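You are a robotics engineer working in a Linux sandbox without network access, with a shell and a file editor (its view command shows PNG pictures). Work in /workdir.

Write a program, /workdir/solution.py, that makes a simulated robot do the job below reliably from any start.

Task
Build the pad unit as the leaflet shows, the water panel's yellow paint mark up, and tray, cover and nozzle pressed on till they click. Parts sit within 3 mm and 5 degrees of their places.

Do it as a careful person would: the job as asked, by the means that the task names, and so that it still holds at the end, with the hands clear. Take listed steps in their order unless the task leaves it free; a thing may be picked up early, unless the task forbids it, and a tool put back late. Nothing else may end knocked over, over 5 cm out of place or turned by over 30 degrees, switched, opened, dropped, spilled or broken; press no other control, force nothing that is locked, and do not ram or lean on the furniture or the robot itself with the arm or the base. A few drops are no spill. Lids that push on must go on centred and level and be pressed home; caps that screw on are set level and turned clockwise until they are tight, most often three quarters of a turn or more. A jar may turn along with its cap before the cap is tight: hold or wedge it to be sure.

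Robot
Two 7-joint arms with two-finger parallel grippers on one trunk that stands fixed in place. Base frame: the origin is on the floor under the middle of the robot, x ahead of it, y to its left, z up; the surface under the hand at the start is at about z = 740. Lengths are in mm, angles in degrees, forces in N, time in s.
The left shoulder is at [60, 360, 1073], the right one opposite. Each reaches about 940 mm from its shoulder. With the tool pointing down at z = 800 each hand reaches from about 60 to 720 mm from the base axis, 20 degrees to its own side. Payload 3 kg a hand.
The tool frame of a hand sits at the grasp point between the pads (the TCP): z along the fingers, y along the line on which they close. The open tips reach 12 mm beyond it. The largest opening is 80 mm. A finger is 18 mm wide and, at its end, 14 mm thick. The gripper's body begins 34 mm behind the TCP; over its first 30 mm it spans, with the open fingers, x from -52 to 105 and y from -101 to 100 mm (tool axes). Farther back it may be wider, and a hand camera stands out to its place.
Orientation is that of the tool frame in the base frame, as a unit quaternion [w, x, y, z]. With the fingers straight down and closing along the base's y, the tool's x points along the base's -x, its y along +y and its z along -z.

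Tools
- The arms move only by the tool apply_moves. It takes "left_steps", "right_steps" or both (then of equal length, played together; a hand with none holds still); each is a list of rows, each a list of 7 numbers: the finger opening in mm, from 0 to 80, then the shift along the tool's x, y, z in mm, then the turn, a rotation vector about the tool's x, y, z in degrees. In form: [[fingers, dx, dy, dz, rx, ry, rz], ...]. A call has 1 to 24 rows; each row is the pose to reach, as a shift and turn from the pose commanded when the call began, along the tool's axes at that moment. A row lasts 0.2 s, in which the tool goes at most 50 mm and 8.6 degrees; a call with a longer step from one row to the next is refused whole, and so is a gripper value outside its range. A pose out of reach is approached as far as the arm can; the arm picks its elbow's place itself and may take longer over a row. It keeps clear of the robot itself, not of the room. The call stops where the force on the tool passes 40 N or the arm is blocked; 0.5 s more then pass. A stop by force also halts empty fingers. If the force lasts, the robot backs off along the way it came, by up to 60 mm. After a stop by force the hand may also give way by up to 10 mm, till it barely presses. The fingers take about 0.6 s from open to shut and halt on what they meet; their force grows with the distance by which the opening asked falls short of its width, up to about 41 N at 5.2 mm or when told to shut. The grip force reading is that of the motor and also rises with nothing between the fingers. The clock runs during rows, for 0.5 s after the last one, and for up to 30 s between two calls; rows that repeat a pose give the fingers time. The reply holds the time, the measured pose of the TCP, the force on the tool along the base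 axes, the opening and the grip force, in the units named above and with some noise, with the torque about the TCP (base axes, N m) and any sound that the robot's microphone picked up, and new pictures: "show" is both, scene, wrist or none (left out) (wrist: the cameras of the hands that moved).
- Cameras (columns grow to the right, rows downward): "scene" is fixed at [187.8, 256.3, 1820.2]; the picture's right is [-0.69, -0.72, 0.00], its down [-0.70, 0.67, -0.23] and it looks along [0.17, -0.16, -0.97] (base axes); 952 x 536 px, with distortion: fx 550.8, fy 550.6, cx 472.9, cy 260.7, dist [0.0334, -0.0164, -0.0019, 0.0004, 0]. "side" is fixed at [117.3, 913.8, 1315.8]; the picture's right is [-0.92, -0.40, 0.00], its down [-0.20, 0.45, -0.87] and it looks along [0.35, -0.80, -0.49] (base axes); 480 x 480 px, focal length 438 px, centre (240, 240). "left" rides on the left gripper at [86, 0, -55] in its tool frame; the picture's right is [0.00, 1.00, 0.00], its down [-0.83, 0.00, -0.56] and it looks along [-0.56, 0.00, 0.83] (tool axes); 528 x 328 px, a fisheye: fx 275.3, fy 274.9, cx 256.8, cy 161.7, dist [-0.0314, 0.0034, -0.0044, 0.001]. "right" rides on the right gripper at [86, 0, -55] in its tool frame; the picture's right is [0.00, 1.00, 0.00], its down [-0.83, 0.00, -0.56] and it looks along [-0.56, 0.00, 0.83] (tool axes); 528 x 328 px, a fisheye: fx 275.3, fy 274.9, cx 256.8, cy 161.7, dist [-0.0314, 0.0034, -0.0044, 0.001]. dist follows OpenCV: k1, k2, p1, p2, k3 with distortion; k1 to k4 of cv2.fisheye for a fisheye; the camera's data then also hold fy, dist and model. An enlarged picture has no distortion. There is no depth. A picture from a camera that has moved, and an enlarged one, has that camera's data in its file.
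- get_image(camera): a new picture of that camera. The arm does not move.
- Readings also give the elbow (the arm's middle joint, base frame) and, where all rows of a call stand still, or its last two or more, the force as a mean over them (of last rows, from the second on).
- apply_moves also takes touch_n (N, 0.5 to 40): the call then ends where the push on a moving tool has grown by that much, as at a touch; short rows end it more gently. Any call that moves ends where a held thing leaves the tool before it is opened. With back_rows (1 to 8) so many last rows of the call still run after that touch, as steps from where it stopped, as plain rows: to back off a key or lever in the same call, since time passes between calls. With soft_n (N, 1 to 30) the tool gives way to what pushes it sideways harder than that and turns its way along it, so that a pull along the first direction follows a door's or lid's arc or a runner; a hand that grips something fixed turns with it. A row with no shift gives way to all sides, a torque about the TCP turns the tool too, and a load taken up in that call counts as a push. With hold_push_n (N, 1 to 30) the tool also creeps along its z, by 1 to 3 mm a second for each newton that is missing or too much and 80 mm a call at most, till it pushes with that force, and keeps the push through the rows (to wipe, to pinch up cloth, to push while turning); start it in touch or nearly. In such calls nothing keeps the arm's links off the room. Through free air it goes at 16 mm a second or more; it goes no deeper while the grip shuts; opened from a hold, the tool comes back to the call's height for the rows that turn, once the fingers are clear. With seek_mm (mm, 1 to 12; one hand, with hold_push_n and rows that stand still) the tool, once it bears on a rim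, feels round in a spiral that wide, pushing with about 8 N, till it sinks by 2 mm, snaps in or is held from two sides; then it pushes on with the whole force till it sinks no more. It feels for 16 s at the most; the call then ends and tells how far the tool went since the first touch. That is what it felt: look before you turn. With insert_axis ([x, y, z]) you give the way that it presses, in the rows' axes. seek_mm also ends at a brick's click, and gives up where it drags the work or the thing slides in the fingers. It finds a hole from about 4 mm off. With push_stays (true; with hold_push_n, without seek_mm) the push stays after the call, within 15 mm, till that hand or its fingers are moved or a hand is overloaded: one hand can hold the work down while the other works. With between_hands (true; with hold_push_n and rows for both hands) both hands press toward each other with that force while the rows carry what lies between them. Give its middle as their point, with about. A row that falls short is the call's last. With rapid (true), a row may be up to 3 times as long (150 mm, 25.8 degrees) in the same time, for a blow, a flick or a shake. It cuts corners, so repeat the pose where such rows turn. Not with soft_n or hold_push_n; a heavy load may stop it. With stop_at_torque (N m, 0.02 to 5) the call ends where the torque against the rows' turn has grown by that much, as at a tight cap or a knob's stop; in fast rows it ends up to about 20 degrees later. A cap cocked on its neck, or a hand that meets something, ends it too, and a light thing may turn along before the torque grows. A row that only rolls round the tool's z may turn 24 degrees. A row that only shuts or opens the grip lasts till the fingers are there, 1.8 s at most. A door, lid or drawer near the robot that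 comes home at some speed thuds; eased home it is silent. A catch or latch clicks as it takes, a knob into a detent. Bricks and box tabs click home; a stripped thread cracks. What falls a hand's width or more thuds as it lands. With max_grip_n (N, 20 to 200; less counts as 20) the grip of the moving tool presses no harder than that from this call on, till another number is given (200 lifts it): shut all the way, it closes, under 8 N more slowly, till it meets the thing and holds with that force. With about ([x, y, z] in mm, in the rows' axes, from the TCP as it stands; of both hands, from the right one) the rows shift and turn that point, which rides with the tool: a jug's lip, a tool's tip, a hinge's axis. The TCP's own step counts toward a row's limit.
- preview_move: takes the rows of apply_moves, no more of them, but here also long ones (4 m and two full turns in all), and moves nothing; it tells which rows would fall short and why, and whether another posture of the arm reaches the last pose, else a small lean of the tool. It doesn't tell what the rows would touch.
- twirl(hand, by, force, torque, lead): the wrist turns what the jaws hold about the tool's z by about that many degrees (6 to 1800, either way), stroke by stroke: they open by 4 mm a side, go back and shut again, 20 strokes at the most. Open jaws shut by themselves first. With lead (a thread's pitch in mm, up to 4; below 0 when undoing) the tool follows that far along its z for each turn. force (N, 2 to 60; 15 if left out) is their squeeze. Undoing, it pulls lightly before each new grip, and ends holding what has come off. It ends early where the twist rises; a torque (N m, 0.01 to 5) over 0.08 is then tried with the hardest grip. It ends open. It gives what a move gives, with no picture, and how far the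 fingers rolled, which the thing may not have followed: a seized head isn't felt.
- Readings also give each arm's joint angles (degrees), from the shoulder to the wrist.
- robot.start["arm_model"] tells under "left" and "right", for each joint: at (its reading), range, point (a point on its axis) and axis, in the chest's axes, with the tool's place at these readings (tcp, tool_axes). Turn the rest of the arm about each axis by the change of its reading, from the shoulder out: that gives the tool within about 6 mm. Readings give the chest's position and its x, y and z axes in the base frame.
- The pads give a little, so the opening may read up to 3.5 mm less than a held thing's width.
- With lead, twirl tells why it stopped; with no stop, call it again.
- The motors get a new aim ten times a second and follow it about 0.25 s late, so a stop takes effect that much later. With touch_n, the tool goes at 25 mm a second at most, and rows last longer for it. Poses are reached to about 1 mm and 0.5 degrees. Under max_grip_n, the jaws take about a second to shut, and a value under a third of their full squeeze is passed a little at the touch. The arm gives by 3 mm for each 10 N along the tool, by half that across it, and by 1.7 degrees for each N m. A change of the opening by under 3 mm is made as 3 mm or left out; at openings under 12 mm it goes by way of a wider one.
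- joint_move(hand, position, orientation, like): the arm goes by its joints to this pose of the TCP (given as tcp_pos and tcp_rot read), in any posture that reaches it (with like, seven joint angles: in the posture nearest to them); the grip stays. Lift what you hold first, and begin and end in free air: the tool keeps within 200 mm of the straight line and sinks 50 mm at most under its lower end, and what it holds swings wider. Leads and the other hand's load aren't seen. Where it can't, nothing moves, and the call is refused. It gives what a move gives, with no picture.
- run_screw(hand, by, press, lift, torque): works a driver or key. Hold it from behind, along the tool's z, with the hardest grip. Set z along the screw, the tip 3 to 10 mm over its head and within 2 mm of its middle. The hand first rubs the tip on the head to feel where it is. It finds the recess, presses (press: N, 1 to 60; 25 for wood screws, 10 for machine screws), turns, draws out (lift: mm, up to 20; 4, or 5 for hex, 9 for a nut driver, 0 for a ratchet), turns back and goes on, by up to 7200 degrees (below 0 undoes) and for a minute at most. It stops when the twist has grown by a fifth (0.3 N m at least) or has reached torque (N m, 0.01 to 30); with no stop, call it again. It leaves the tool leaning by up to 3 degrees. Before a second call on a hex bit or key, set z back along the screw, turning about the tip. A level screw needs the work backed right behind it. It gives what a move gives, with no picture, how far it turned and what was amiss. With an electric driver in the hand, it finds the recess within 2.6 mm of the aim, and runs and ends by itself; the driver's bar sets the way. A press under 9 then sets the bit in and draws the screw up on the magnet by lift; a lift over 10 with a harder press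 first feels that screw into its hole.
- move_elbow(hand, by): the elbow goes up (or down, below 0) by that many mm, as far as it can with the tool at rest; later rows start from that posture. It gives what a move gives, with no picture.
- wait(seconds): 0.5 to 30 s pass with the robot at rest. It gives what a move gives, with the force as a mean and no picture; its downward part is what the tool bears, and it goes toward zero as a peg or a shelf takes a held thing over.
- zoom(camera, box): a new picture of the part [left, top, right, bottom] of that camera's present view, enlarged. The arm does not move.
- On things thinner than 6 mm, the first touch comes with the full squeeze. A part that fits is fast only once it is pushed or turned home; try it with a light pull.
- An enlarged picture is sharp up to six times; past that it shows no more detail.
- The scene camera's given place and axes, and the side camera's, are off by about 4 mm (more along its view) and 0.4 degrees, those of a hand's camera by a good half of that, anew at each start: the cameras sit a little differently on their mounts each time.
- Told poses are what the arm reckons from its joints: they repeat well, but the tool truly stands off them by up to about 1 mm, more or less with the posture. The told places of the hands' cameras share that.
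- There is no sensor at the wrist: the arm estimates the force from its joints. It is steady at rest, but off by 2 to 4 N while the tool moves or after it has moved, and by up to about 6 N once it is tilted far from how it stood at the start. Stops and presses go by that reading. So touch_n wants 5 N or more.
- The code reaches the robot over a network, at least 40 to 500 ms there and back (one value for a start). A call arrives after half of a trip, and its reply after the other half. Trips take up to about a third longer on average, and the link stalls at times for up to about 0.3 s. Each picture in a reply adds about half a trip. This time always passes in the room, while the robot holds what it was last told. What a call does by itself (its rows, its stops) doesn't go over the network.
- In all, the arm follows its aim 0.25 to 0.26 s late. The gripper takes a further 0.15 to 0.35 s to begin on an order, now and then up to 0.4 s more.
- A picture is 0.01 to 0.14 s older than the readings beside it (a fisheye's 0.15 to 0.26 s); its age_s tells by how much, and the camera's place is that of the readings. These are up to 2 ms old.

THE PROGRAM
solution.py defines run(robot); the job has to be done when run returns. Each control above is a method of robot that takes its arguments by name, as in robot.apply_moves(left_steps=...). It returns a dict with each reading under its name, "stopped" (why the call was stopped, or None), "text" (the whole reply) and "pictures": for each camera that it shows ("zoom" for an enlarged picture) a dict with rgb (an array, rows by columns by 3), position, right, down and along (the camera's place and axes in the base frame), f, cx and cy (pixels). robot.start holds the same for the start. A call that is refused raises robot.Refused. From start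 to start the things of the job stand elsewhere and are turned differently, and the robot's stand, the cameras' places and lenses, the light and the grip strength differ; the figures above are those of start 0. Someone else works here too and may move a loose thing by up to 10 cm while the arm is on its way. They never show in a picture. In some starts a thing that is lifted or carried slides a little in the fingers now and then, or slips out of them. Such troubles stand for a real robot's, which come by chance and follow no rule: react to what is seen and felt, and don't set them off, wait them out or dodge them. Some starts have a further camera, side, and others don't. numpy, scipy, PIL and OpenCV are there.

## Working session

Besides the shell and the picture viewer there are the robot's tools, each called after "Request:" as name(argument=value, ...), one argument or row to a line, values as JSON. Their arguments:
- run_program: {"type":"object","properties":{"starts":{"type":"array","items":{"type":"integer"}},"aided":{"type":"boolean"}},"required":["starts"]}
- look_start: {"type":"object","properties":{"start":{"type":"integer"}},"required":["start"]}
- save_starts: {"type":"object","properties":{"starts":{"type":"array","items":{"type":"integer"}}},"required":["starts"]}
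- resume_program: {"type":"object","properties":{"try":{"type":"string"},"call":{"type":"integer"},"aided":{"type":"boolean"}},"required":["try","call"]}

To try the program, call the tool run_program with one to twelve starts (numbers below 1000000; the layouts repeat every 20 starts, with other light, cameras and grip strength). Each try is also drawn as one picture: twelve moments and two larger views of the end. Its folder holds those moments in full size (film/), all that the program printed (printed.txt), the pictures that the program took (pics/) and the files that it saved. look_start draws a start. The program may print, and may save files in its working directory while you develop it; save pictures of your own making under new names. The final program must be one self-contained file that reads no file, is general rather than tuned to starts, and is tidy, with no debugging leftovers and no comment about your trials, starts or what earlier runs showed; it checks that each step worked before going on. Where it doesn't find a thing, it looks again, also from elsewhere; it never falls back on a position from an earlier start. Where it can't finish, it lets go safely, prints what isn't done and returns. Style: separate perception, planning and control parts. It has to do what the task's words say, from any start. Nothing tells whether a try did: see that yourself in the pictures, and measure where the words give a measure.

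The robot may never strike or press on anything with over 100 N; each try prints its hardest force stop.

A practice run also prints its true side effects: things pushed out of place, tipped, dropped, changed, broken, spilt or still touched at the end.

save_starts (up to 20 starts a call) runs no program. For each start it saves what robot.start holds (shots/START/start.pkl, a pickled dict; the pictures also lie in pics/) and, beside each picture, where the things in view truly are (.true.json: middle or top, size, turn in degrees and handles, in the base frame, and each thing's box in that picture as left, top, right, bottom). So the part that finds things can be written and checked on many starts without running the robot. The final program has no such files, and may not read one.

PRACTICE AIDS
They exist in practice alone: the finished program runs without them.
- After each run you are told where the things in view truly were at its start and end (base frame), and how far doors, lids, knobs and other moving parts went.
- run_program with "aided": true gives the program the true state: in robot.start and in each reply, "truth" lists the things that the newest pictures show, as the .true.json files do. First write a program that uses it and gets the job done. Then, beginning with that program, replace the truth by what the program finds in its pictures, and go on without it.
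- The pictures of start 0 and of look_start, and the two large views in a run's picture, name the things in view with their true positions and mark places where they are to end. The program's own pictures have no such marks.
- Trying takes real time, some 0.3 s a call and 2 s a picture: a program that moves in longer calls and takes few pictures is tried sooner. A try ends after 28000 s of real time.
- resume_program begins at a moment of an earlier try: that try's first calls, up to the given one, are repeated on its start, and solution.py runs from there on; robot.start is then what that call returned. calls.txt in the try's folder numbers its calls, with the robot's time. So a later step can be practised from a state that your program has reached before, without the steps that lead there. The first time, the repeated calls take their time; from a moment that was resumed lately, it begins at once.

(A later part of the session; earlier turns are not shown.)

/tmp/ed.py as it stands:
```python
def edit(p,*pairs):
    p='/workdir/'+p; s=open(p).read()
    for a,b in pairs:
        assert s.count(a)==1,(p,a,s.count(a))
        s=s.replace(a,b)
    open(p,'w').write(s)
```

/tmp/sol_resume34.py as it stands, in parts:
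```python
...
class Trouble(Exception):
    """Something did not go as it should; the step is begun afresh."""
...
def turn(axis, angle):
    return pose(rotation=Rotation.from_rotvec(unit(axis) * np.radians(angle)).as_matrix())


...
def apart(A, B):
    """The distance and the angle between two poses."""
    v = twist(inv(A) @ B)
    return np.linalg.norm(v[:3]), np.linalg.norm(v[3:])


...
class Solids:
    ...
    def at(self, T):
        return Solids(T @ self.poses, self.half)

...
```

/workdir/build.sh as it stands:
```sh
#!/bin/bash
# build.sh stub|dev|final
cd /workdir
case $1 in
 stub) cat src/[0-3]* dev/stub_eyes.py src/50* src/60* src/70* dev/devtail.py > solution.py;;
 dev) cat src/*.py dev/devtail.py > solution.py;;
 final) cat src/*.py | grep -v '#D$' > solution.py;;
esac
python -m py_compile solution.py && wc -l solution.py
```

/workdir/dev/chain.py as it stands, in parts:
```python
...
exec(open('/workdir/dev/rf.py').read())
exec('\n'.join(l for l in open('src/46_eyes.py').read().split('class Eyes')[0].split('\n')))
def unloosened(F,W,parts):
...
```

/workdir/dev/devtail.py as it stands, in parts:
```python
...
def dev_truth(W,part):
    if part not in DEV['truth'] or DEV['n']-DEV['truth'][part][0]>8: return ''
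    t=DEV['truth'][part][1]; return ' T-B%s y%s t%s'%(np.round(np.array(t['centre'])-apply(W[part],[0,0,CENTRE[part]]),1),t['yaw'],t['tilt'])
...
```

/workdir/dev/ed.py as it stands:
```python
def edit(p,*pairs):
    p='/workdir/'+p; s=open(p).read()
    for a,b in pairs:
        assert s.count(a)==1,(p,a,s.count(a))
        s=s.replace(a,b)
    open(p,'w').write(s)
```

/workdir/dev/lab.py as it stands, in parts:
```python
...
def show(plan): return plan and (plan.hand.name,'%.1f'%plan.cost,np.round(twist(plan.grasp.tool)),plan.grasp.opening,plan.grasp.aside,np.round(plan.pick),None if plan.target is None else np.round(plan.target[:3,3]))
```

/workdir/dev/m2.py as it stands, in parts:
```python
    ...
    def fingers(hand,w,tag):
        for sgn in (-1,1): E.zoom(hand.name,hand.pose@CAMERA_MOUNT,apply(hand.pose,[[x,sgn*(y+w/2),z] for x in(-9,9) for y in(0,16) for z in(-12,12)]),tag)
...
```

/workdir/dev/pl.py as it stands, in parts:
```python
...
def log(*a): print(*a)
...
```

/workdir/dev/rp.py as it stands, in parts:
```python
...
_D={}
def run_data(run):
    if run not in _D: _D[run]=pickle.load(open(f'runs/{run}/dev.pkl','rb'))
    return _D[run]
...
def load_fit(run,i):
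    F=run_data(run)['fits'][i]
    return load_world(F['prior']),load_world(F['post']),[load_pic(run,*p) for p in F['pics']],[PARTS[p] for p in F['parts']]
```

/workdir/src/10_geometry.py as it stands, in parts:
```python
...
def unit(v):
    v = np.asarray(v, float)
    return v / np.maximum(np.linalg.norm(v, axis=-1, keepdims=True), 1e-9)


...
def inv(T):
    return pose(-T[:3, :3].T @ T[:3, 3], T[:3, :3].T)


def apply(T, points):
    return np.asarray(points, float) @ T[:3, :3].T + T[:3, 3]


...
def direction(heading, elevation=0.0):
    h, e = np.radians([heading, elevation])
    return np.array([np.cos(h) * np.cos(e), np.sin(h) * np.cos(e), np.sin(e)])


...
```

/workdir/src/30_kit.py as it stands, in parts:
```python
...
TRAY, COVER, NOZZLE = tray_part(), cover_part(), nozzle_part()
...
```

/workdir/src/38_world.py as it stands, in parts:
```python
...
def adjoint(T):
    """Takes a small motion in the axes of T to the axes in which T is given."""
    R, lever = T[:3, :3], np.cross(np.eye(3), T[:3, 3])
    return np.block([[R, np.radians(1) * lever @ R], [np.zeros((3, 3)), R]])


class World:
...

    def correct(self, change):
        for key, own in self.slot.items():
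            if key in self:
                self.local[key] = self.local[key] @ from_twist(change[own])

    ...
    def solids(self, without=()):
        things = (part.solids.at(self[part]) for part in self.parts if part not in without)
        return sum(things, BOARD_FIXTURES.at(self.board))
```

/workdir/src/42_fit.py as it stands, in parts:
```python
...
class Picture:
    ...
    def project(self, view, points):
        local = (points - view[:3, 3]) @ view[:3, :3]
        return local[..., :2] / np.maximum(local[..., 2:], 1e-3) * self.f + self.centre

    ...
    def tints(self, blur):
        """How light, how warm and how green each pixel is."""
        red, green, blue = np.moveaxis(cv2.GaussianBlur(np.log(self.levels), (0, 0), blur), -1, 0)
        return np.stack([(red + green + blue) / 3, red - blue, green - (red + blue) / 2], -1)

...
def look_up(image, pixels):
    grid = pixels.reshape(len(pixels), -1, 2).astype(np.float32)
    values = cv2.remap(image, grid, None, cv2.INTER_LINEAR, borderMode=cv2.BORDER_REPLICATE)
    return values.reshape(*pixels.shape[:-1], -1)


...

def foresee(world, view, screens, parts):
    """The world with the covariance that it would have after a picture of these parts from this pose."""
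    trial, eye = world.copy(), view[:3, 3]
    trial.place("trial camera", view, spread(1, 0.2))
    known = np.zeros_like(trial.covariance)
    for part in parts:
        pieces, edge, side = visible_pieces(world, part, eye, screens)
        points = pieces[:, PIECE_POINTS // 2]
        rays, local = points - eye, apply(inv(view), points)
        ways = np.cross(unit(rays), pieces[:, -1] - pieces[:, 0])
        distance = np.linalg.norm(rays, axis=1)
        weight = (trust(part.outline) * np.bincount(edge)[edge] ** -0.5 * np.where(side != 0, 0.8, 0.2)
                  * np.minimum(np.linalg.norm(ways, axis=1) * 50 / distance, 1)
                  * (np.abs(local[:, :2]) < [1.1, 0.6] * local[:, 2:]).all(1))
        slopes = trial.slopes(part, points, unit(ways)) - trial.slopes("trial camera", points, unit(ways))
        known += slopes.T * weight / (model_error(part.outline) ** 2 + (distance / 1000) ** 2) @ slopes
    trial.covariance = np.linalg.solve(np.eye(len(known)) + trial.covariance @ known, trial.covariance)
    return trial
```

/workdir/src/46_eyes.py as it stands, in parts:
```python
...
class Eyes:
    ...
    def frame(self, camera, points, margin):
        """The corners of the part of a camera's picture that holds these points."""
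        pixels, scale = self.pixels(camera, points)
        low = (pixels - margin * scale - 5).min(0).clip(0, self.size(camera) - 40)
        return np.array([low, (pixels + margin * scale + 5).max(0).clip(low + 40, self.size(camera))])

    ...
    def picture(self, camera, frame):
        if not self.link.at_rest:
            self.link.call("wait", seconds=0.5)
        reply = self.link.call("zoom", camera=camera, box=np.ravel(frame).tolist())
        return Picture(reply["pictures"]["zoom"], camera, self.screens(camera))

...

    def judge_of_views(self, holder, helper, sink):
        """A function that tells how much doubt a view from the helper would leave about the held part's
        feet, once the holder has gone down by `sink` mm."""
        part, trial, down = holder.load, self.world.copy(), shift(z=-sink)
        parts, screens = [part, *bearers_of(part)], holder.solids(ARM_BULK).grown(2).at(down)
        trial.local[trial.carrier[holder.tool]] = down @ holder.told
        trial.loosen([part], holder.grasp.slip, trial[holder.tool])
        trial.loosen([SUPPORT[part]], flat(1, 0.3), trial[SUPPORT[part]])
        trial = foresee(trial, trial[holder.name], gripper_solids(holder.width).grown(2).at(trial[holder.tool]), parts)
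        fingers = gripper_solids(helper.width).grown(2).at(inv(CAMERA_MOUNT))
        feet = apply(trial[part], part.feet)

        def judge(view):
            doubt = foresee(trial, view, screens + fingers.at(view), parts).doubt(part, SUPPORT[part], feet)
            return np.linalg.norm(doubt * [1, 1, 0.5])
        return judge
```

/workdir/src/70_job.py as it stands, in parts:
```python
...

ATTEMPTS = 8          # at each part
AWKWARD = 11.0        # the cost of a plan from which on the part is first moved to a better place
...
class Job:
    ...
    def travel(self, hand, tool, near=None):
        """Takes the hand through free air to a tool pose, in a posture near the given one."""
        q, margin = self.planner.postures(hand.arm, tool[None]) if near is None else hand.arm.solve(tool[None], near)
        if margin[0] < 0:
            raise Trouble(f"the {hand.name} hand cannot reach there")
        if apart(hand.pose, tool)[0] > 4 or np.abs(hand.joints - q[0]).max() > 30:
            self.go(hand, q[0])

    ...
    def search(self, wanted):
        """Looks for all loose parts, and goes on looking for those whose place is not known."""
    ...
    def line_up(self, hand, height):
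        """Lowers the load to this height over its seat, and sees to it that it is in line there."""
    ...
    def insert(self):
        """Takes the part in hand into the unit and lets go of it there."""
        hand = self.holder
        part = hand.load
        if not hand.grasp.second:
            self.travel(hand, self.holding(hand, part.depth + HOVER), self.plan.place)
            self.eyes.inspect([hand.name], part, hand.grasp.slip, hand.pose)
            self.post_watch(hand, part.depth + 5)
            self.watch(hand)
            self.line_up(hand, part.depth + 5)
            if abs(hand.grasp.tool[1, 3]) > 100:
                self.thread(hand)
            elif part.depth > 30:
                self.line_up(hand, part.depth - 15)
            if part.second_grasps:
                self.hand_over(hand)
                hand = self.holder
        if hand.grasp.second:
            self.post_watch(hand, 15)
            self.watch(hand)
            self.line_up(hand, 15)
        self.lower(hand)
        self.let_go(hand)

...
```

View /workdir/v/m.png

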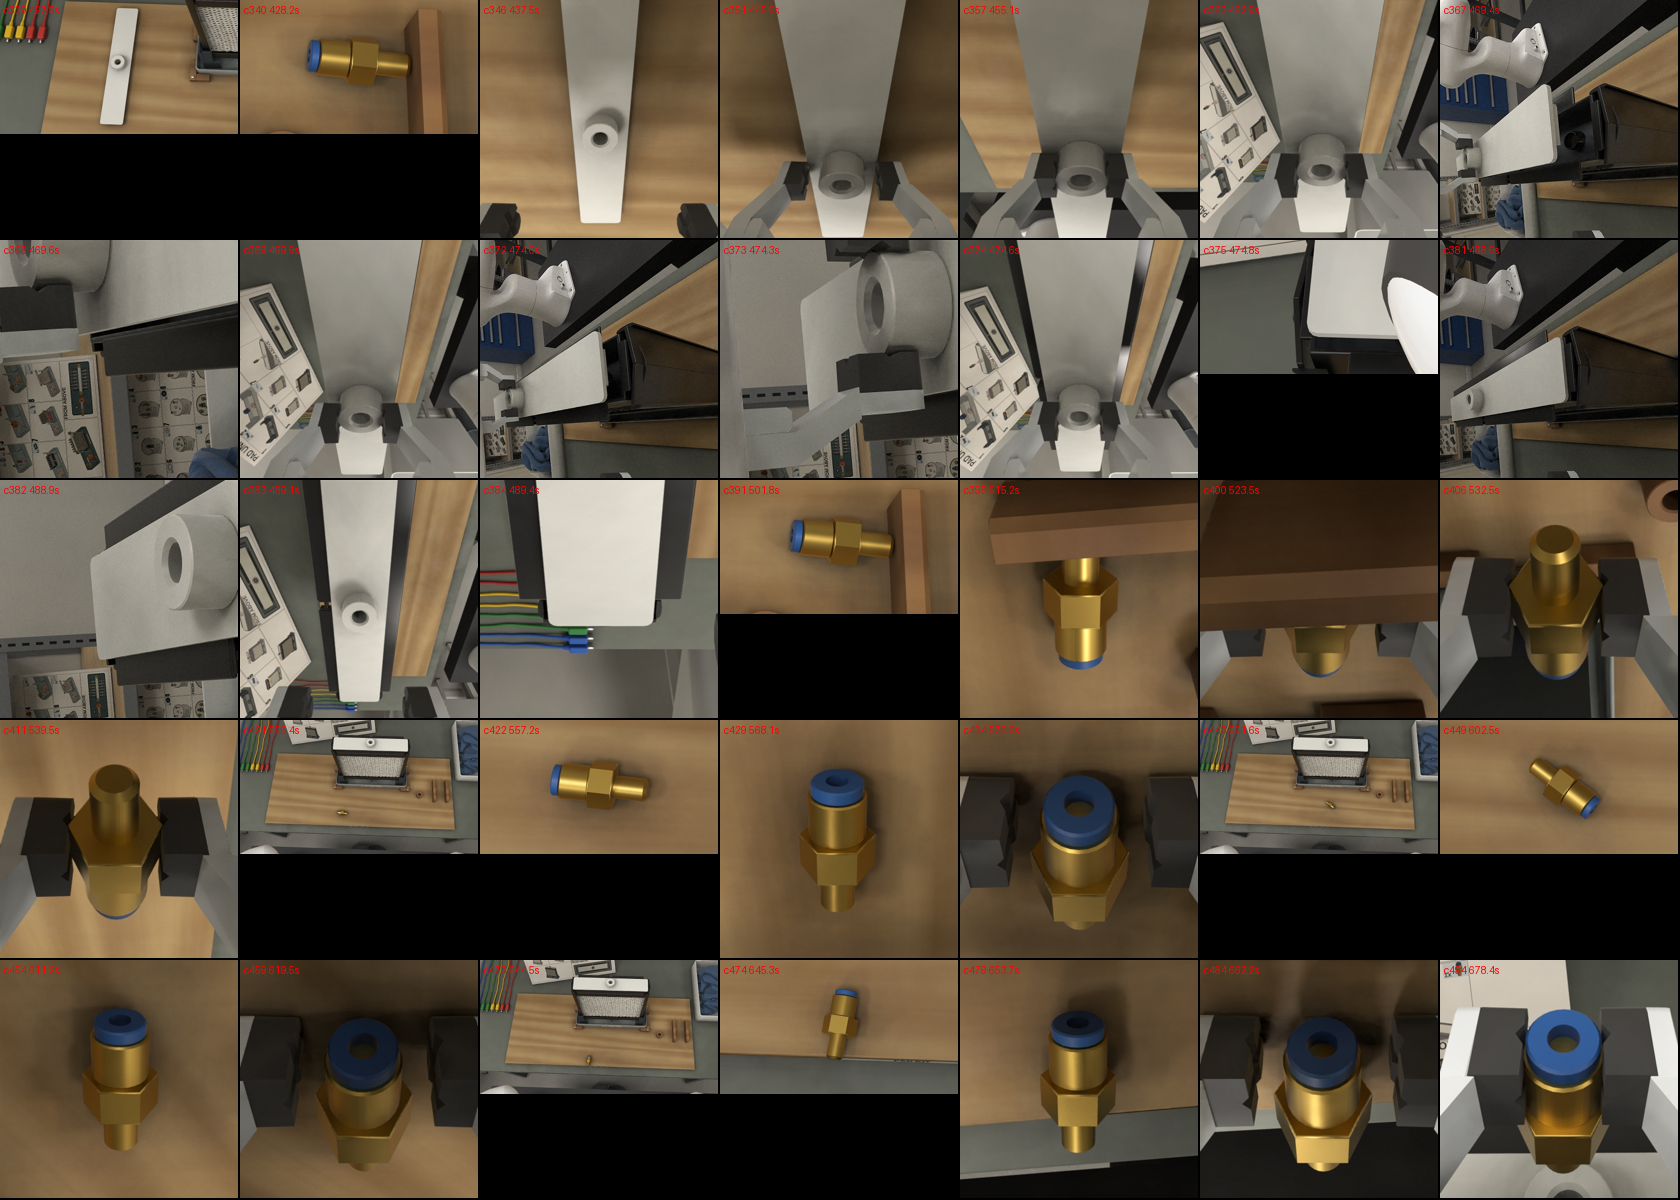

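```bash
cd /workdir && grep -n -A8 'def direction\|def apply\|def inv' src/10_geometry.py | head -40; grep -n -A12 'def hide' src/10_geometry.py; cat > dev/roll.py <<'E'
exec(open('/workdir/dev/rp.py').read())
import sys,re
def nut_roll(world, picture, blur=0.25, sat=0.25, span=1.2, zs=(0.6,11.4), vert=1.0):
    view, T = world[picture.camera], world[NOZZLE]
    eye = apply(inv(T), view[:3, 3])
    scale = picture.f / np.linalg.norm(eye)
    slope = np.dstack(np.gradient(picture.tints(blur * scale)[..., 0])[::-1]) * scale
    nudges = scale * np.array(list(itertools.product(np.linspace(-span, span, 9), repeat=2)))
    def sharpness(roll):
        edges = []
        for angle in range(roll, roll + 360, 60):
            if direction(angle) @ eye > 18:
                a, b = (11.5 * direction(angle + side) for side in (-30, 30))
                ring = np.array([a + zs[0]*Z, b + zs[0]*Z, b + zs[1] * Z, a + zs[1] * Z])
                edges += zip(ring, np.roll(ring, 1, 0))
        ends = picture.project(view, apply(T, np.array(edges)))
        across = (ends[:, 1] - ends[:, 0])[:, ::-1] * [-1, 1]
        points = np.linspace(ends[:, 0], ends[:, 1], 12)[1:-1] + nudges[:, None, None]
        contrast = np.abs((look_up(slope, points) * unit(across)).sum(-1).mean(1))
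        return np.average(contrast / (contrast + sat), 1, np.linalg.norm(across, axis=1)).max()
    s=np.array([sharpness(r) for r in range(-30,30)])
    return np.argmax(s)-30, s
def cases():
    out=[]
    for run in sorted(glob.glob('runs/03[0-358]_start*')):
        run=run.split('/')[-1]
        try: F=run_data(run)['fits']
        except Exception: continue
        idx=[i for i,f in enumerate(F) if f['parts'][:2]==['nozzle','cover'] and f['post']['carrier'].get('nozzle','').endswith('tool') and len(f['pics'])==1]
        lines={int(re.search(r'#(\d+)',l).group(1)):l for l in open(f'runs/{run}/log.txt') if re.search(r' #\d+ ',l)}
        for i in idx:
            m=re.search(r'nozzle [^;]*? y(\S+) t',lines[i])
            if not m or 'NONE' in lines[i]: continue
            try: W,T,pics,parts=load_fit(run,i)
            except Exception as e: continue
            x=T[NOZZLE][:3,0]; yaw=np.degrees(np.arctan2(x[1],x[0]))
            T.covariance=None
            out.append((run,i,T,pics[0],(float(m.group(1))+90-yaw+30)%60-30))
        _D.clear()
    return out
if __name__=='__main__':
    C=cases(); print(len(C))
    for run,i,T,pic,true in C:
        t=time.time(); r,s=nut_roll(T,pic); far=np.abs((np.arange(-30,30)-r+30)%60-30)>8
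        if abs(true)>2 or abs(r-true)>1.5: print(run,i,'true %.1f got %d  peak %.2f rival %.2f  %.2fs'%(true,r,s.max(),s[far].max(),time.time()-t))
    for kw in ({},dict(blur=.15),dict(blur=.35),dict(sat=.1),dict(sat=.6),dict(span=.6),dict(span=2),dict(zs=(0,12)),dict(zs=(.3,11.7))):
        e=np.array([(nut_roll(T,pic,**kw)[0]-true+30)%60-30 for run,i,T,pic,true in C]); print(kw,'rms %.2f max %.1f n>3: %d'%(np.sqrt((e**2).mean()),np.abs(e).max(),(np.abs(e)>3).sum()),flush=True)
E
export OMP_NUM_THREADS=1; timeout 560 python dev/roll.py
```

```text
34:def inv(T):
35-    return pose(-T[:3, :3].T @ T[:3, 3], T[:3, :3].T)
36-
37-
38:def apply(T, points):
39-    return np.asarray(points, float) @ T[:3, :3].T + T[:3, 3]
40-
41-
42-def twist(T):
43-    """The shift and the rotation vector of a pose, as six numbers."""
44-    return np.r_[T[:3, 3], Rotation.from_matrix(T[:3, :3]).as_rotvec(degrees=True)]
45-
46-
--
65:def direction(heading, elevation=0.0):
66-    h, e = np.radians([heading, elevation])
67-    return np.array([np.cos(h) * np.cos(e), np.sin(h) * np.cos(e), np.sin(e)])
68-
69-
70-def span(limits):
71-    """A pair of limits; a single number stands for minus and plus that."""
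72-    return np.array(sorted(limits) if np.ndim(limits) else (-limits, limits), float)
73-
147:    def hide(self, eye, points, skin=0.7):
148-        """Which of these points lie behind or inside a box, seen from the eye."""
149-        start = self._local(eye[None])
150-        way = self._local(points) - start
151-        way[np.abs(way) < 1e-9] = 1e-9
152-        half = np.maximum(self.half - skin, 0.1).T[..., None]
153-        a, b = (-half - start) / way, (half - start) / way
154-        enter, leave = np.minimum(a, b).max(0), np.maximum(a, b).min(0)
155-        return ((enter < leave) & (enter > 0) & (enter < 1)).any(0)
156-
157-
158-def box(x, y, z):
159-    limits = np.array([span(x), span(y), span(z)])
65
030_start63 82 true 0.2 got 2  peak 0.42 rival 0.42  0.03s
030_start64 103 true 0.3 got -2  peak 0.50 rival 0.41  0.03s
030_start69 105 true -0.3 got -2  peak 0.50 rival 0.42  0.04s
031_start72 83 true -0.7 got -4  peak 0.47 rival 0.45  0.03s
031_start74 130 true -7.5 got -8  peak 0.49 rival 0.41  0.03s
031_start77 146 true -3.2 got -3  peak 0.48 rival 0.42  0.03s
032_start87 113 true 3.0 got 3  peak 0.49 rival 0.43  0.03s
033_start30 111 true -15.2 got -15  peak 0.46 rival 0.42  0.04s
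033_start39 83 true 8.8 got 11  peak 0.55 rival 0.44  0.03s
033_start56 115 true 0.0 got 2  peak 0.62 rival 0.45  0.03s
033_start58 92 true -0.1 got 2  peak 0.63 rival 0.49  0.03s
033_start62 94 true -12.1 got -9  peak 0.52 rival 0.39  0.03s
033_start76 101 true 0.2 got 2  peak 0.62 rival 0.48  0.03s
033_start77 96 true 12.8 got 14  peak 0.49 rival 0.42  0.03s
033_start87 97 true -0.3 got 2  peak 0.60 rival 0.45  0.03s
035_start44 113 true -0.2 got -2  peak 0.51 rival 0.40  0.03s
035_start98 83 true -7.2 got -7  peak 0.47 rival 0.42  0.03s
038_start103 91 true -11.9 got 7  peak 0.44 rival 0.43  0.03s
{} rms 2.62 max 18.9 n>3: 3
{'blur': 0.15} rms 4.46 max 27.0 n>3: 5
{'blur': 0.35} rms 1.44 max 6.3 n>3: 4
{'sat': 0.1} rms 3.07 max 17.9 n>3: 8
{'sat': 0.6} rms 1.16 max 5.2 n>3: 1
{'span': 0.6} rms 3.08 max 14.9 n>3: 9
{'span': 2} rms 2.49 max 9.8 n>3: 7
{'zs': (0, 12)} rms 0.91 max 3.8 n>3: 1
{'zs': (0.3, 11.7)} rms 1.47 max 8.8 n>3: 3
```

```bash
cd /workdir && python - <<'E'
s=open('dev/roll.py').read()
s=s.replace(" and len(f['pics'])==1]","]").replace("out.append((run,i,T,pics[0],","own=[p for p in pics if p.camera==T.carrier[NOZZLE].split()[0]]\n            if len(pics)>1 and own: out.append((run,i,T,own[0],")
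s=s.replace("blur=0.25, sat=0.25, span=1.2, zs=(0.6,11.4)","blur=0.25, sat=0.5, span=1.0, zs=(0,12)")
s=s.replace("({},dict(blur=.15),dict(blur=.35),dict(sat=.1),dict(sat=.6),dict(span=.6),dict(span=2),dict(zs=(0,12)),dict(zs=(.3,11.7)))","({},dict(blur=.18),dict(blur=.35),dict(sat=.25),dict(sat=1.5),dict(span=.5),dict(span=1.6),dict(zs=(-.3,12.2)))")
s=s.replace("if abs(true)>2 or abs(r-true)>1.5","if abs(true)>4 or abs(r-true)>2")
open('dev/roll.py','w').write(s)
E
export OMP_NUM_THREADS=1; timeout 560 python dev/roll.py
```

```text
133
030_start63 83 true 0.1 got 3  peak 0.42 rival 0.31  0.03s
030_start63 84 true 0.1 got 4  peak 0.36 rival 0.35  0.03s
031_start74 131 true -8.3 got -8  peak 0.40 rival 0.30  0.03s
031_start74 132 true -8.1 got -8  peak 0.40 rival 0.22  0.03s
032_start83 97 true -0.0 got 4  peak 0.32 rival 0.32  0.03s
032_start89 102 true 11.9 got 12  peak 0.41 rival 0.30  0.03s
032_start89 103 true 11.7 got 12  peak 0.46 rival 0.25  0.03s
033_start30 112 true -15.1 got -15  peak 0.40 rival 0.31  0.03s
033_start30 113 true -15.2 got -15  peak 0.52 rival 0.29  0.03s
033_start39 84 true 9.7 got 10  peak 0.46 rival 0.30  0.03s
033_start39 85 true 9.5 got 10  peak 0.47 rival 0.27  0.03s
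033_start62 95 true -12.1 got -12  peak 0.48 rival 0.29  0.03s
033_start62 96 true -12.1 got -12  peak 0.52 rival 0.27  0.03s
033_start76 103 true 14.3 got 13  peak 0.54 rival 0.29  0.03s
033_start77 97 true 12.8 got 12  peak 0.46 rival 0.32  0.04s
033_start77 98 true 13.1 got 12  peak 0.54 rival 0.29  0.03s
035_start98 84 true -7.1 got -6  peak 0.37 rival 0.29  0.04s
035_start98 85 true -7.0 got -8  peak 0.35 rival 0.23  0.03s
038_start103 92 true -11.9 got -12  peak 0.43 rival 0.32  0.03s
038_start103 93 true -11.9 got -11  peak 0.43 rival 0.30  0.03s
{} rms 0.79 max 4.0 n>3: 2
{'blur': 0.18} rms 0.79 max 4.0 n>3: 2
{'blur': 0.35} rms 0.81 max 4.0 n>3: 2
{'sat': 0.25} rms 1.46 max 14.0 n>3: 2
{'sat': 1.5} rms 0.73 max 4.0 n>3: 1
{'span': 0.5} rms 0.86 max 4.0 n>3: 2
{'span': 1.6} rms 0.98 max 4.0 n>3: 3
{'zs': (-0.3, 12.2)} rms 0.75 max 4.0 n>3: 1
```

```bash
cd /workdir && cat > dev/e7.py <<'E'
exec(open('/workdir/dev/ed.py').read())
edit('src/42_fit.py',('''def foresee(world, view, screens, parts):''','''def nut_roll(world, picture):
    """By how many degrees the nozzle has rolled about its own axis, as the edges of its six-sided nut show."""
    view, T = world[picture.camera], world[NOZZLE]
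    eye = apply(inv(T), view[:3, 3])
    scale = picture.f / np.linalg.norm(eye)
    slope = np.dstack(np.gradient(picture.tints(0.25 * scale)[..., 0])[::-1]) * scale
    nudges = scale * np.array(list(itertools.product(np.linspace(-1, 1, 9), repeat=2)))

    def sharpness(roll):
        flats = [[11.5 * direction(angle + side) + z * Z for side, z in ((-30, 0), (30, 0), (30, 12), (-30, 12))]
                 for angle in range(roll, roll + 360, 60) if direction(angle) @ eye > 0.15 * np.linalg.norm(eye[:2])]
        corners = picture.project(view, apply(T, flats))
        first, last = corners.reshape(-1, 2), np.roll(corners, 1, 1).reshape(-1, 2)
        across = (last - first)[:, ::-1] * [-1, 1]
        points = np.linspace(first, last, 12)[1:-1] + nudges[:, None, None]
        contrast = np.abs((look_up(slope, points) * unit(across)).sum(-1).mean(1))
        return np.average(contrast / (contrast + 1.5), 1, np.linalg.norm(across, axis=1)).max()
    return max(range(-30, 30), key=sharpness)


def foresee(world, view, screens, parts):'''))
edit('src/38_world.py',('''    def correct(self, change):''','''    def move(self, key, motion):
        """Moves a thing in its own axes, and leaves it as well known as it was."""
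        own, moves = self.slot[key], np.eye(len(self.covariance))
        moves[own, own] = adjoint(inv(motion))
        self.covariance = moves @ self.covariance @ moves.T
        self.local[key] = self.local[key] @ motion

    def correct(self, change):'''))
edit('src/46_eyes.py',('''    def judge_of_views(self''','''    def gauge_roll(self, camera):
        """Measures how far the nozzle, which is held by its round barrel, has rolled in the fingers."""
        picture = self.picture(camera, self.frame(camera, NOZZLE.solids.at(self.world[NOZZLE]).corners, 5))
        roll = nut_roll(self.world, picture)
        log('roll', roll, dev_truth(self.world, NOZZLE))  #D
        self.world.move(NOZZLE, turn(Z, roll))
        return roll

    def judge_of_views(self'''))
edit('src/70_job.py',
('''        if apart(hand.pose, tool)[0] > 4 or np.abs(hand.joints - q[0]).max() > 30:''',
 '''        if np.greater(apart(hand.pose, tool), (4, 3)).any() or np.abs(hand.joints - q[0]).max() > 30:'''),
('''            self.line_up(hand, part.depth + 5)
            if abs(''','''            self.line_up(hand, part.depth + 5)
            if part is NOZZLE and self.failures < 2 and abs(self.eyes.gauge_roll(hand.name)) > 4:
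                raise Trouble("the nozzle has rolled in the fingers")
            if abs('''),
('ATTEMPTS = 8          #','ATTEMPTS = 10         #'))
E
python dev/e7.py && ./build.sh dev && cat > dev/roll2.py <<'E'
s=open('/workdir/dev/roll.py').read()
exec(s[:s.index('def nut_roll')]); exec(s[s.index('def cases'):s.index("if __name__")])
C=cases(); e=np.array([(nut_roll(T,pic)-true+30)%60-30 for run,i,T,pic,true in C]); print(len(e),'rms %.2f'%np.sqrt((e**2).mean()),np.sort(np.abs(e))[-8:], e.mean())
E
export OMP_NUM_THREADS=1; python dev/roll2.py; grep -n -A14 'def lower' src/70_job.py | head -8
```

```text
2656 solution.py
133 rms 0.65 [1.09 1.14 1.2  1.61 1.7  1.74 1.83 2.06] -0.08871256496046297
331:    def lower(self, hand):
332-        """Lowers the load onto its seat, and presses it home if it is to click."""
333-        part = hand.load
334-        now = self.world.feet_offsets(part)[:, 2].mean()
335-        self.link.clicked = False
336-        hand.feel([self.holding(hand, now)] * 2 + [self.holding(hand, -9)], TOUCH, 2)
337-        log('down', np.round(self.world.feet_offsets(part).mean(0), 1), self.link.clicked, hand._reading('wrist_force'))  #D
338-        if part.clicks and not self.link.clicked and self.is_down(part):
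```

Request:
run_program(
  starts=[135,136,124,129,103,76],
  aided=true,
)

```text
start 135: the program ran to its end; ended at 590 s after 500 calls; force stops 0; side effects: none; picture: runs/043_start135/film.png
truly, at the start (base frame, mm): drain strainer middle [408.0, -252.0, 764.0], turned -25.0 degrees; short pad frame middle [529.0, 257.0, 780.0], turned -90.0 degrees; small water panel middle [530.0, -380.0, 878.0], turned -32.0 degrees; black water tray middle [430.0, -65.0, 777.0], turned -90.0 degrees; splash cover middle [555.0, 257.0, 765.0], turned 0.0 degrees; feed nozzle middle [580.0, -328.0, 762.0], turned -147.0 degrees; drain base middle [590.0, -65.0, 804.0], turned -90.0 degrees; pad kit board middle [530.0, -20.0, 761.0], turned -90.0 degrees; pad leaflet middle [900.0, 158.0, 873.0], turned -84.0 degrees; blue work t-shirt middle [758.0, -558.0, 788.0], its own corners (two of the hem, then the upper outer ends) [[749.0, -465.0, 749.0], [777.0, -569.0, 746.0], [628.0, -478.0, 756.0], [817.0, -489.0, 745.0]], the middle of its top edge [725.0, -667.0, 749.0], 12% lying open
truly, at the end (base frame, mm): drain strainer middle [590.0, -65.0, 770.0], turned 19.0 degrees; short pad frame middle [590.0, -64.0, 933.0], turned -90.0 degrees; small water panel middle [590.0, -65.0, 938.0], turned -90.0 degrees; black water tray middle [590.0, -64.0, 1065.0], turned -90.0 degrees; splash cover middle [590.0, -64.0, 1096.0], turned -90.0 degrees; feed nozzle middle [590.0, -64.0, 1117.0], turned 90.0 degrees
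Trouble: the nozzle slipped out of the fingers.
Trouble: the nozzle has rolled in the fingers.
The pad unit is built.

start 136: the program ran to its end; ended at 627 s after 459 calls; force stops 0; side effects: none; picture: runs/043_start136/film.png
truly, at the start (base frame, mm): drain strainer middle [364.0, -120.0, 764.0], turned 161.0 degrees; short pad frame middle [429.0, 407.0, 780.0], turned -90.0 degrees; small water panel middle [430.0, -230.0, 878.0], turned -32.0 degrees; black water tray middle [330.0, 85.0, 777.0], turned -90.0 degrees; splash cover middle [455.0, 407.0, 765.0], turned 0.0 degrees; feed nozzle middle [457.0, -181.0, 762.0], turned 69.0 degrees; drain base middle [490.0, 85.0, 804.0], turned -90.0 degrees; pad kit board middle [430.0, 130.0, 761.0], turned -90.0 degrees; pad leaflet middle [767.0, 297.0, 873.0], turned -99.0 degrees; blue work t-shirt middle [658.0, -408.0, 788.0], its own corners (two of the hem, then the upper outer ends) [[649.0, -315.0, 749.0], [677.0, -419.0, 746.0], [528.0, -328.0, 756.0], [717.0, -339.0, 745.0]], the middle of its top edge [625.0, -517.0, 749.0], 12% lying open; white laundry tote middle [635.0, -416.0, 777.0], turned -180.0 degrees
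truly, at the end (base frame, mm): drain strainer middle [490.0, 85.0, 770.0], turned -173.0 degrees; short pad frame middle [490.0, 86.0, 933.0], turned -90.0 degrees; small water panel middle [491.0, 86.0, 938.0], turned -90.0 degrees; black water tray middle [490.0, 86.0, 1065.0], turned -90.0 degrees; splash cover middle [490.0, 86.0, 1096.0], turned -90.0 degrees; feed nozzle middle [490.0, 86.0, 1117.0], turned 90.0 degrees
The pad unit is built.

start 124: the program ran to its end; ended at 871 s after 552 calls; force stops 0; side effects: none; picture: runs/043_start124/film.png
truly, at the start (base frame, mm): drain strainer middle [528.0, -350.0, 764.0], turned 52.0 degrees; short pad frame middle [479.0, 207.0, 780.0], turned -90.0 degrees; small water panel middle [480.0, -430.0, 878.0], turned -28.0 degrees; black water tray middle [378.0, -150.0, 777.0], turned 97.0 degrees; splash cover middle [505.0, 207.0, 765.0], turned 0.0 degrees; feed nozzle middle [466.0, -132.0, 762.0], turned 87.0 degrees; drain base middle [540.0, -115.0, 804.0], turned -90.0 degrees; pad kit board middle [480.0, -70.0, 761.0], turned -90.0 degrees; pad leaflet middle [837.0, 97.0, 873.0], turned -86.0 degrees
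truly, at the end (base frame, mm): drain strainer middle [541.0, -115.0, 770.0], turned 78.0 degrees; short pad frame middle [540.0, -115.0, 933.0], turned -90.0 degrees; small water panel middle [540.0, -114.0, 938.0], turned -90.0 degrees; black water tray middle [540.0, -115.0, 1065.0], turned -90.0 degrees; splash cover middle [540.0, -115.0, 1096.0], turned -90.0 degrees; feed nozzle middle [540.0, -114.0, 1117.0], turned 149.0 degrees
Trouble: the nozzle slipped out of the fingers.
Trouble: the nozzle slipped out of the fingers.
The pad unit is built.

start 129: the program ran to its end; ended at 913 s after 581 calls; force stops 0; side effects: none; picture: runs/043_start129/film.png
truly, at the start (base frame, mm): drain strainer middle [468.0, -330.0, 764.0], turned -101.0 degrees; short pad frame middle [429.0, 207.0, 780.0], turned -90.0 degrees; small water panel middle [430.0, -430.0, 878.0], turned -29.0 degrees; black water tray middle [370.0, -82.0, 777.0], turned 95.0 degrees; splash cover middle [455.0, 207.0, 765.0], turned 0.0 degrees; feed nozzle middle [316.0, -275.0, 762.0], turned 12.0 degrees; pad leaflet middle [800.0, 21.0, 873.0], turned -101.0 degrees; drain base middle [490.0, -115.0, 804.0], turned -90.0 degrees; pad kit board middle [430.0, -70.0, 761.0], turned -90.0 degrees; blue work t-shirt middle [658.0, -608.0, 788.0], its own corners (two of the hem, then the upper outer ends) [[649.0, -515.0, 749.0], [677.0, -619.0, 746.0], [528.0, -528.0, 756.0], [717.0, -539.0, 745.0]], the middle of its top edge [625.0, -717.0, 749.0], 12% lying open; white laundry tote middle [635.0, -616.0, 777.0], turned -180.0 degrees
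truly, at the end (base frame, mm): short pad frame middle [491.0, -116.0, 933.0], turned -90.0 degrees; small water panel middle [491.0, -117.0, 938.0], turned -90.0 degrees; black water tray middle [491.0, -116.0, 1065.0], turned -90.0 degrees; splash cover middle [491.0, -116.0, 1096.0], turned -90.0 degrees; feed nozzle middle [491.0, -116.0, 1117.0], turned 90.0 degrees
Trouble: the strainer is no longer where it was.
Trouble: the panel did not sit well.
The pad unit is built.

start 103: the program ran to its end; ended at 742 s after 424 calls; force stops 0; side effects: none; picture: runs/043_start103/film.png
truly, at the start (base frame, mm): drain strainer middle [491.0, -212.0, 764.0], turned -103.0 degrees; short pad frame middle [529.0, 357.0, 780.0], turned -90.0 degrees; small water panel middle [530.0, -280.0, 878.0], turned -32.0 degrees; black water tray middle [430.0, 35.0, 777.0], turned -90.0 degrees; splash cover middle [555.0, 357.0, 765.0], turned 0.0 degrees; feed nozzle middle [513.0, -92.0, 762.0], turned -69.0 degrees; drain base middle [590.0, 35.0, 804.0], turned -90.0 degrees; pad kit board middle [530.0, 80.0, 761.0], turned -90.0 degrees; blue work t-shirt middle [758.0, -458.0, 788.0], its own corners (two of the hem, then the upper outer ends) [[749.0, -365.0, 749.0], [777.0, -469.0, 746.0], [628.0, -378.0, 756.0], [817.0, -389.0, 745.0]], the middle of its top edge [725.0, -567.0, 749.0], 12% lying open; pad leaflet middle [861.0, 260.0, 873.0], turned -80.0 degrees; white laundry tote middle [735.0, -466.0, 777.0], turned -180.0 degrees
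truly, at the end (base frame, mm): drain strainer middle [590.0, 36.0, 770.0], turned -157.0 degrees; short pad frame middle [591.0, 34.0, 933.0], turned -90.0 degrees; small water panel middle [590.0, 34.0, 938.0], turned -90.0 degrees; black water tray middle [591.0, 34.0, 1065.0], turned -90.0 degrees; splash cover middle [591.0, 34.0, 1096.0], turned -90.0 degrees; feed nozzle middle [591.0, 34.0, 1117.0], turned 90.0 degrees
The pad unit is built.

start 76: the program ran to its end; ended at 612 s after 477 calls; force stops 0; side effects: none; picture: runs/043_start76/film.png
truly, at the start (base frame, mm): drain strainer middle [364.0, -120.0, 764.0], turned 161.0 degrees; short pad frame middle [429.0, 407.0, 780.0], turned -90.0 degrees; small water panel middle [430.0, -230.0, 878.0], turned -32.0 degrees; black water tray middle [330.0, 85.0, 777.0], turned -90.0 degrees; splash cover middle [455.0, 407.0, 765.0], turned 0.0 degrees; feed nozzle middle [457.0, -180.0, 762.0], turned 69.0 degrees; blue work t-shirt middle [658.0, -408.0, 788.0], its own corners (two of the hem, then the upper outer ends) [[649.0, -315.0, 749.0], [677.0, -418.0, 746.0], [528.0, -327.0, 756.0], [717.0, -339.0, 745.0]], the middle of its top edge [626.0, -517.0, 749.0], 12% lying open; drain base middle [490.0, 85.0, 804.0], turned -90.0 degrees; pad kit board middle [430.0, 130.0, 761.0], turned -90.0 degrees; white laundry tote middle [635.0, -416.0, 777.0], turned -180.0 degrees; pad leaflet middle [766.0, 297.0, 873.0], turned -99.0 degrees; red plug middle [524.0, 588.0, 747.0], turned -90.0 degrees
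truly, at the end (base frame, mm): drain strainer middle [490.0, 86.0, 770.0], turned -157.0 degrees; short pad frame middle [491.0, 86.0, 933.0], turned -90.0 degrees; small water panel middle [491.0, 85.0, 938.0], turned -90.0 degrees; black water tray middle [491.0, 86.0, 1065.0], turned -90.0 degrees; splash cover middle [491.0, 86.0, 1096.0], turned -90.0 degrees; feed nozzle middle [491.0, 86.0, 1117.0], turned 91.0 degrees
Trouble: the cover slipped out of the fingers.
The pad unit is built.
```

```bash
cd /workdir && grep -h ' roll ' runs/043_start*/log.txt | cut -c1-120; echo; grep -A22 'TROUBLE the nozzle has rolled' runs/043_start135/log.txt | cut -c1-190; echo; grep -B6 -A3 'TROUBLE the strainer' runs/043_start129/log.txt | cut -c1-200; grep -h 'END base' runs/043_start*/log.txt | cut -c1-200
```

```text
409   706 roll -1  T-B[ 0.2 -0.6 -0.3] y90.0 t0
536   838 roll 0  T-B[ 0.1 -0.5  1.3] y150.0 t1
563   880 roll 0  T-B[0.  0.3 0.5] y90.0 t0
467   545 roll -10  T-B[ 0.3 -0.4  0. ] y80.0 t0
485   564 roll 0  T-B[ 0.4 -0.8 -0.1] y90.0 t0
445   597 roll 0  T-B[-0.1 -0.6  0.2] y90.0 t0
462   582 roll 3  T-B[ 0.1 -0.2  0.9] y93.0 t0

467   545 TROUBLE the nozzle has rolled in the fingers
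469   550 follow left 2 4.7s 61.0 want [-28 -32   0 131   0  81 -28] off 0.7
471   553 follow right 2 1.1s 16.0 want [  36  -10   -3  133 -142   39  -31] off 3.0
473   554 #106 follow 0.66:-1*,0.70:-7,0.70:-12 r nozzle 0.66 d0.4/0.1 T-B[ 0.4 -0.7 -0.4] y90.0 t0; cover 0.49 d0.1/0.0 T-B[-0.2 -0.6 -0.3] y-90.0 t0; tray 0.00 d0.1/0.0 T-B[-0.4 -0.5 -0.3]
473   554 views left 34 [([34, 191, 216], 10.8, 11.9), ([44, 252, 136], 11.4, 12.3), ([93, 161, 99], 11.1, 12.4)]
475   558 follow left 2 4.1s 63.0 want [ 26  15   0  67  15  93 -73] off 3.6
479   559 #107 follow 0.85:27*,0.86:20,0.87:13 lrs nozzle 0.85 d0.4/0.4 T-B[ 0.  -0.9  0.5] y90.0 t0; cover 0.80 d0.2/0.0 T-B[-0.3 -0.7 -0.2] y-90.0 t0; tray 0.85 d0.1/0.0 T-B[-0.5 -0.5 -0.3
479   559   > nozzle off [ 0.3 -0.1 49.7  0.3  0.1 -0.2] doubt [0.23 0.33 0.28] ('slid', array([ -1.5,  -0.5,   0.5, -10.4,   0.1,  -0.3]))
484   564 #108 follow 0.86:26*,0.86:17,0.86:11 lrs nozzle 0.86 d0.3/0.2 T-B[ 0.4 -0.8 -0.1] y90.0 t0; cover 0.79 d0.1/0.0 T-B[-0.2 -0.8 -0.2] y-90.0 t0; tray 0.83 d0.0/0.0 T-B[-0.4 -0.5 -0.3
484   564   > nozzle off [-0.4  0.  21.4  0.3 -0.  -0.3] doubt [0.21 0.27 0.27] ('slid', array([ -1.4,  -0.6,   0.7, -10.4,  -0.1,  -0.3]))
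485   564 roll 0  T-B[ 0.4 -0.8 -0.1] y90.0 t0
486   568 down [0.1 0.5 4.1] False [ 0.8  2.6 -1.6]
487   572 TEXT ['heard: snap']
487   572 press [-1.2  0.2 -3.2] True [-0.5  0.6 -0.1]
493   577 #109 follow 0.55:17,0.80:26*,0.76:20 lrs nozzle 0.80 d2.3/0.3 T-B[ 0.6 -0.1  0.3] y90.0 t1; cover 0.78 d0.1/0.0 T-B[ 0.8 -0.7 -0.3] y-90.0 t0; tray 0.82 d0.1/0.0 T-B[ 0.7 -0.5 -0.3
493   577   > FINAL True nozzle off [-0.3  0.6 -1.1 -0.1  1.   0. ] doubt [0.25 0.29 0.22]
496   584 follow right 2 6.4s 140.0 want [-28 -32   0 131   0  81 -28] off 0.3
499   590 follow left 2 4.1s 63.0 want [-28 -32   0 131   0  81 -28] off 0.4
499   590 cpu 89.943329034
499   590 END base [590. -65. 804.] strainer [  0.   0. -34.] frame [  0.   1. 129.] panel [  0.   0. 134.] tray [  0.   1. 261.] cover [  0.   1. 292.] nozzle [  0.   1. 313.]

 34    11 #34 follow 0.83:3*,0.83:-4,0.83:-9 s nozzle 0.83 d0.1/0.0 T-B[-1.6 -0.7  0.2] y12.0 t90
 34    11 plan strainer ('right', '9.0', array([  0.,   0.,  24.,  90., 156.,   0.]), 54, array([  4.,   3.,   0., 155.,   0.,  23.,  62.]), array([ 491., -115.,  758.]))
 37    49 follow right 3 37.9s 89.0 want [  4   3   0 155   0  23  62] off 0.3
 39    50 #35 follow 0.83:-1*,0.82:-5,0.83:-9 r strainer 0.83 d1.1/1.9 T-B[-0.1 -0.2 -0.1] y-101.0 t0
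 39    50 moved by 1.1
 44    59 #36 follow 0.00:0,0.00:-3,0.00:-6 NONE r strainer 0.20 d5.3/0.2 T-B[ 85.4 -47.9  -0. ] y-113.0 t0
 45    59 TROUBLE the strainer is no longer where it was
 50    72 follow right 4 7.9s 89.0 want [-28 -32   0 131   0  81 -28] off 0.4
 53    75 #37 follow 0.79:45*,0.79:36,0.79:30 s frame 0.79 d0.0/0.0 T-B[ 0.4  0.7 -0.5] y-90.0 t90
 54    75 #38 follow 0.79:1*,0.80:-3,0.81:-9 s panel 0.79 d0.0/0.0 T-B[-0.6 -0.8 -0.5] y-27.0 t90
423   741 END base [590.  35. 804.] strainer [  0.   1. -34.] frame [  1.  -1. 129.] panel [  0.  -1. 134.] tray [  1.  -1. 261.] cover [  1.  -1. 292.] nozzle [  1.  -1. 313.]
551   871 END base [ 540. -115.  804.] strainer [  1.   0. -34.] frame [  0.   0. 129.] panel [  0.   1. 134.] tray [  0.   0. 261.] cover [  0.   0. 292.] nozzle [  0.   1. 313.]
578   912 END base [ 490. -115.  804.] frame [  1.  -1. 129.] panel [  1.  -2. 134.] tray [  1.  -1. 261.] cover [  1.  -1. 292.] nozzle [  1.  -1. 313.]
499   590 END base [590. -65. 804.] strainer [  0.   0. -34.] frame [  0.   1. 129.] panel [  0.   0. 134.] tray [  0.   1. 261.] cover [  0.   1. 292.] nozzle [  0.   1. 313.]
458   626 END base [490.  86. 804.] strainer [  0.  -1. -34.] frame [  0.   0. 129.] panel [  1.   0. 134.] tray [  0.   0. 261.] cover [  0.   0. 292.] nozzle [  0.   0. 313.]
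476   612 END base [490.  86. 804.] strainer [  0.   0. -34.] frame [  1.   0. 129.] panel [  1.  -1. 134.] tray [  1.   0. 261.] cover [  1.   0. 292.] nozzle [  1.   0. 313.]
```

```bash
cd /workdir && export OMP_NUM_THREADS=1 && ./build.sh final && python dev/unused.py; awk 'length>120' solution.py | head; python -m py_compile solution.py && echo ok; grep -n '#D\|open(\|pickle\|truth\|imwrite\|\.save(\|DEV\|dev_\| log(' solution.py | head; diff /tmp/solution_final_041.py solution.py | grep -c '^[<>]'; cp solution.py /tmp/solution_final_044.py
```

```text
2567 solution.py
undefined set()
ok
40
```

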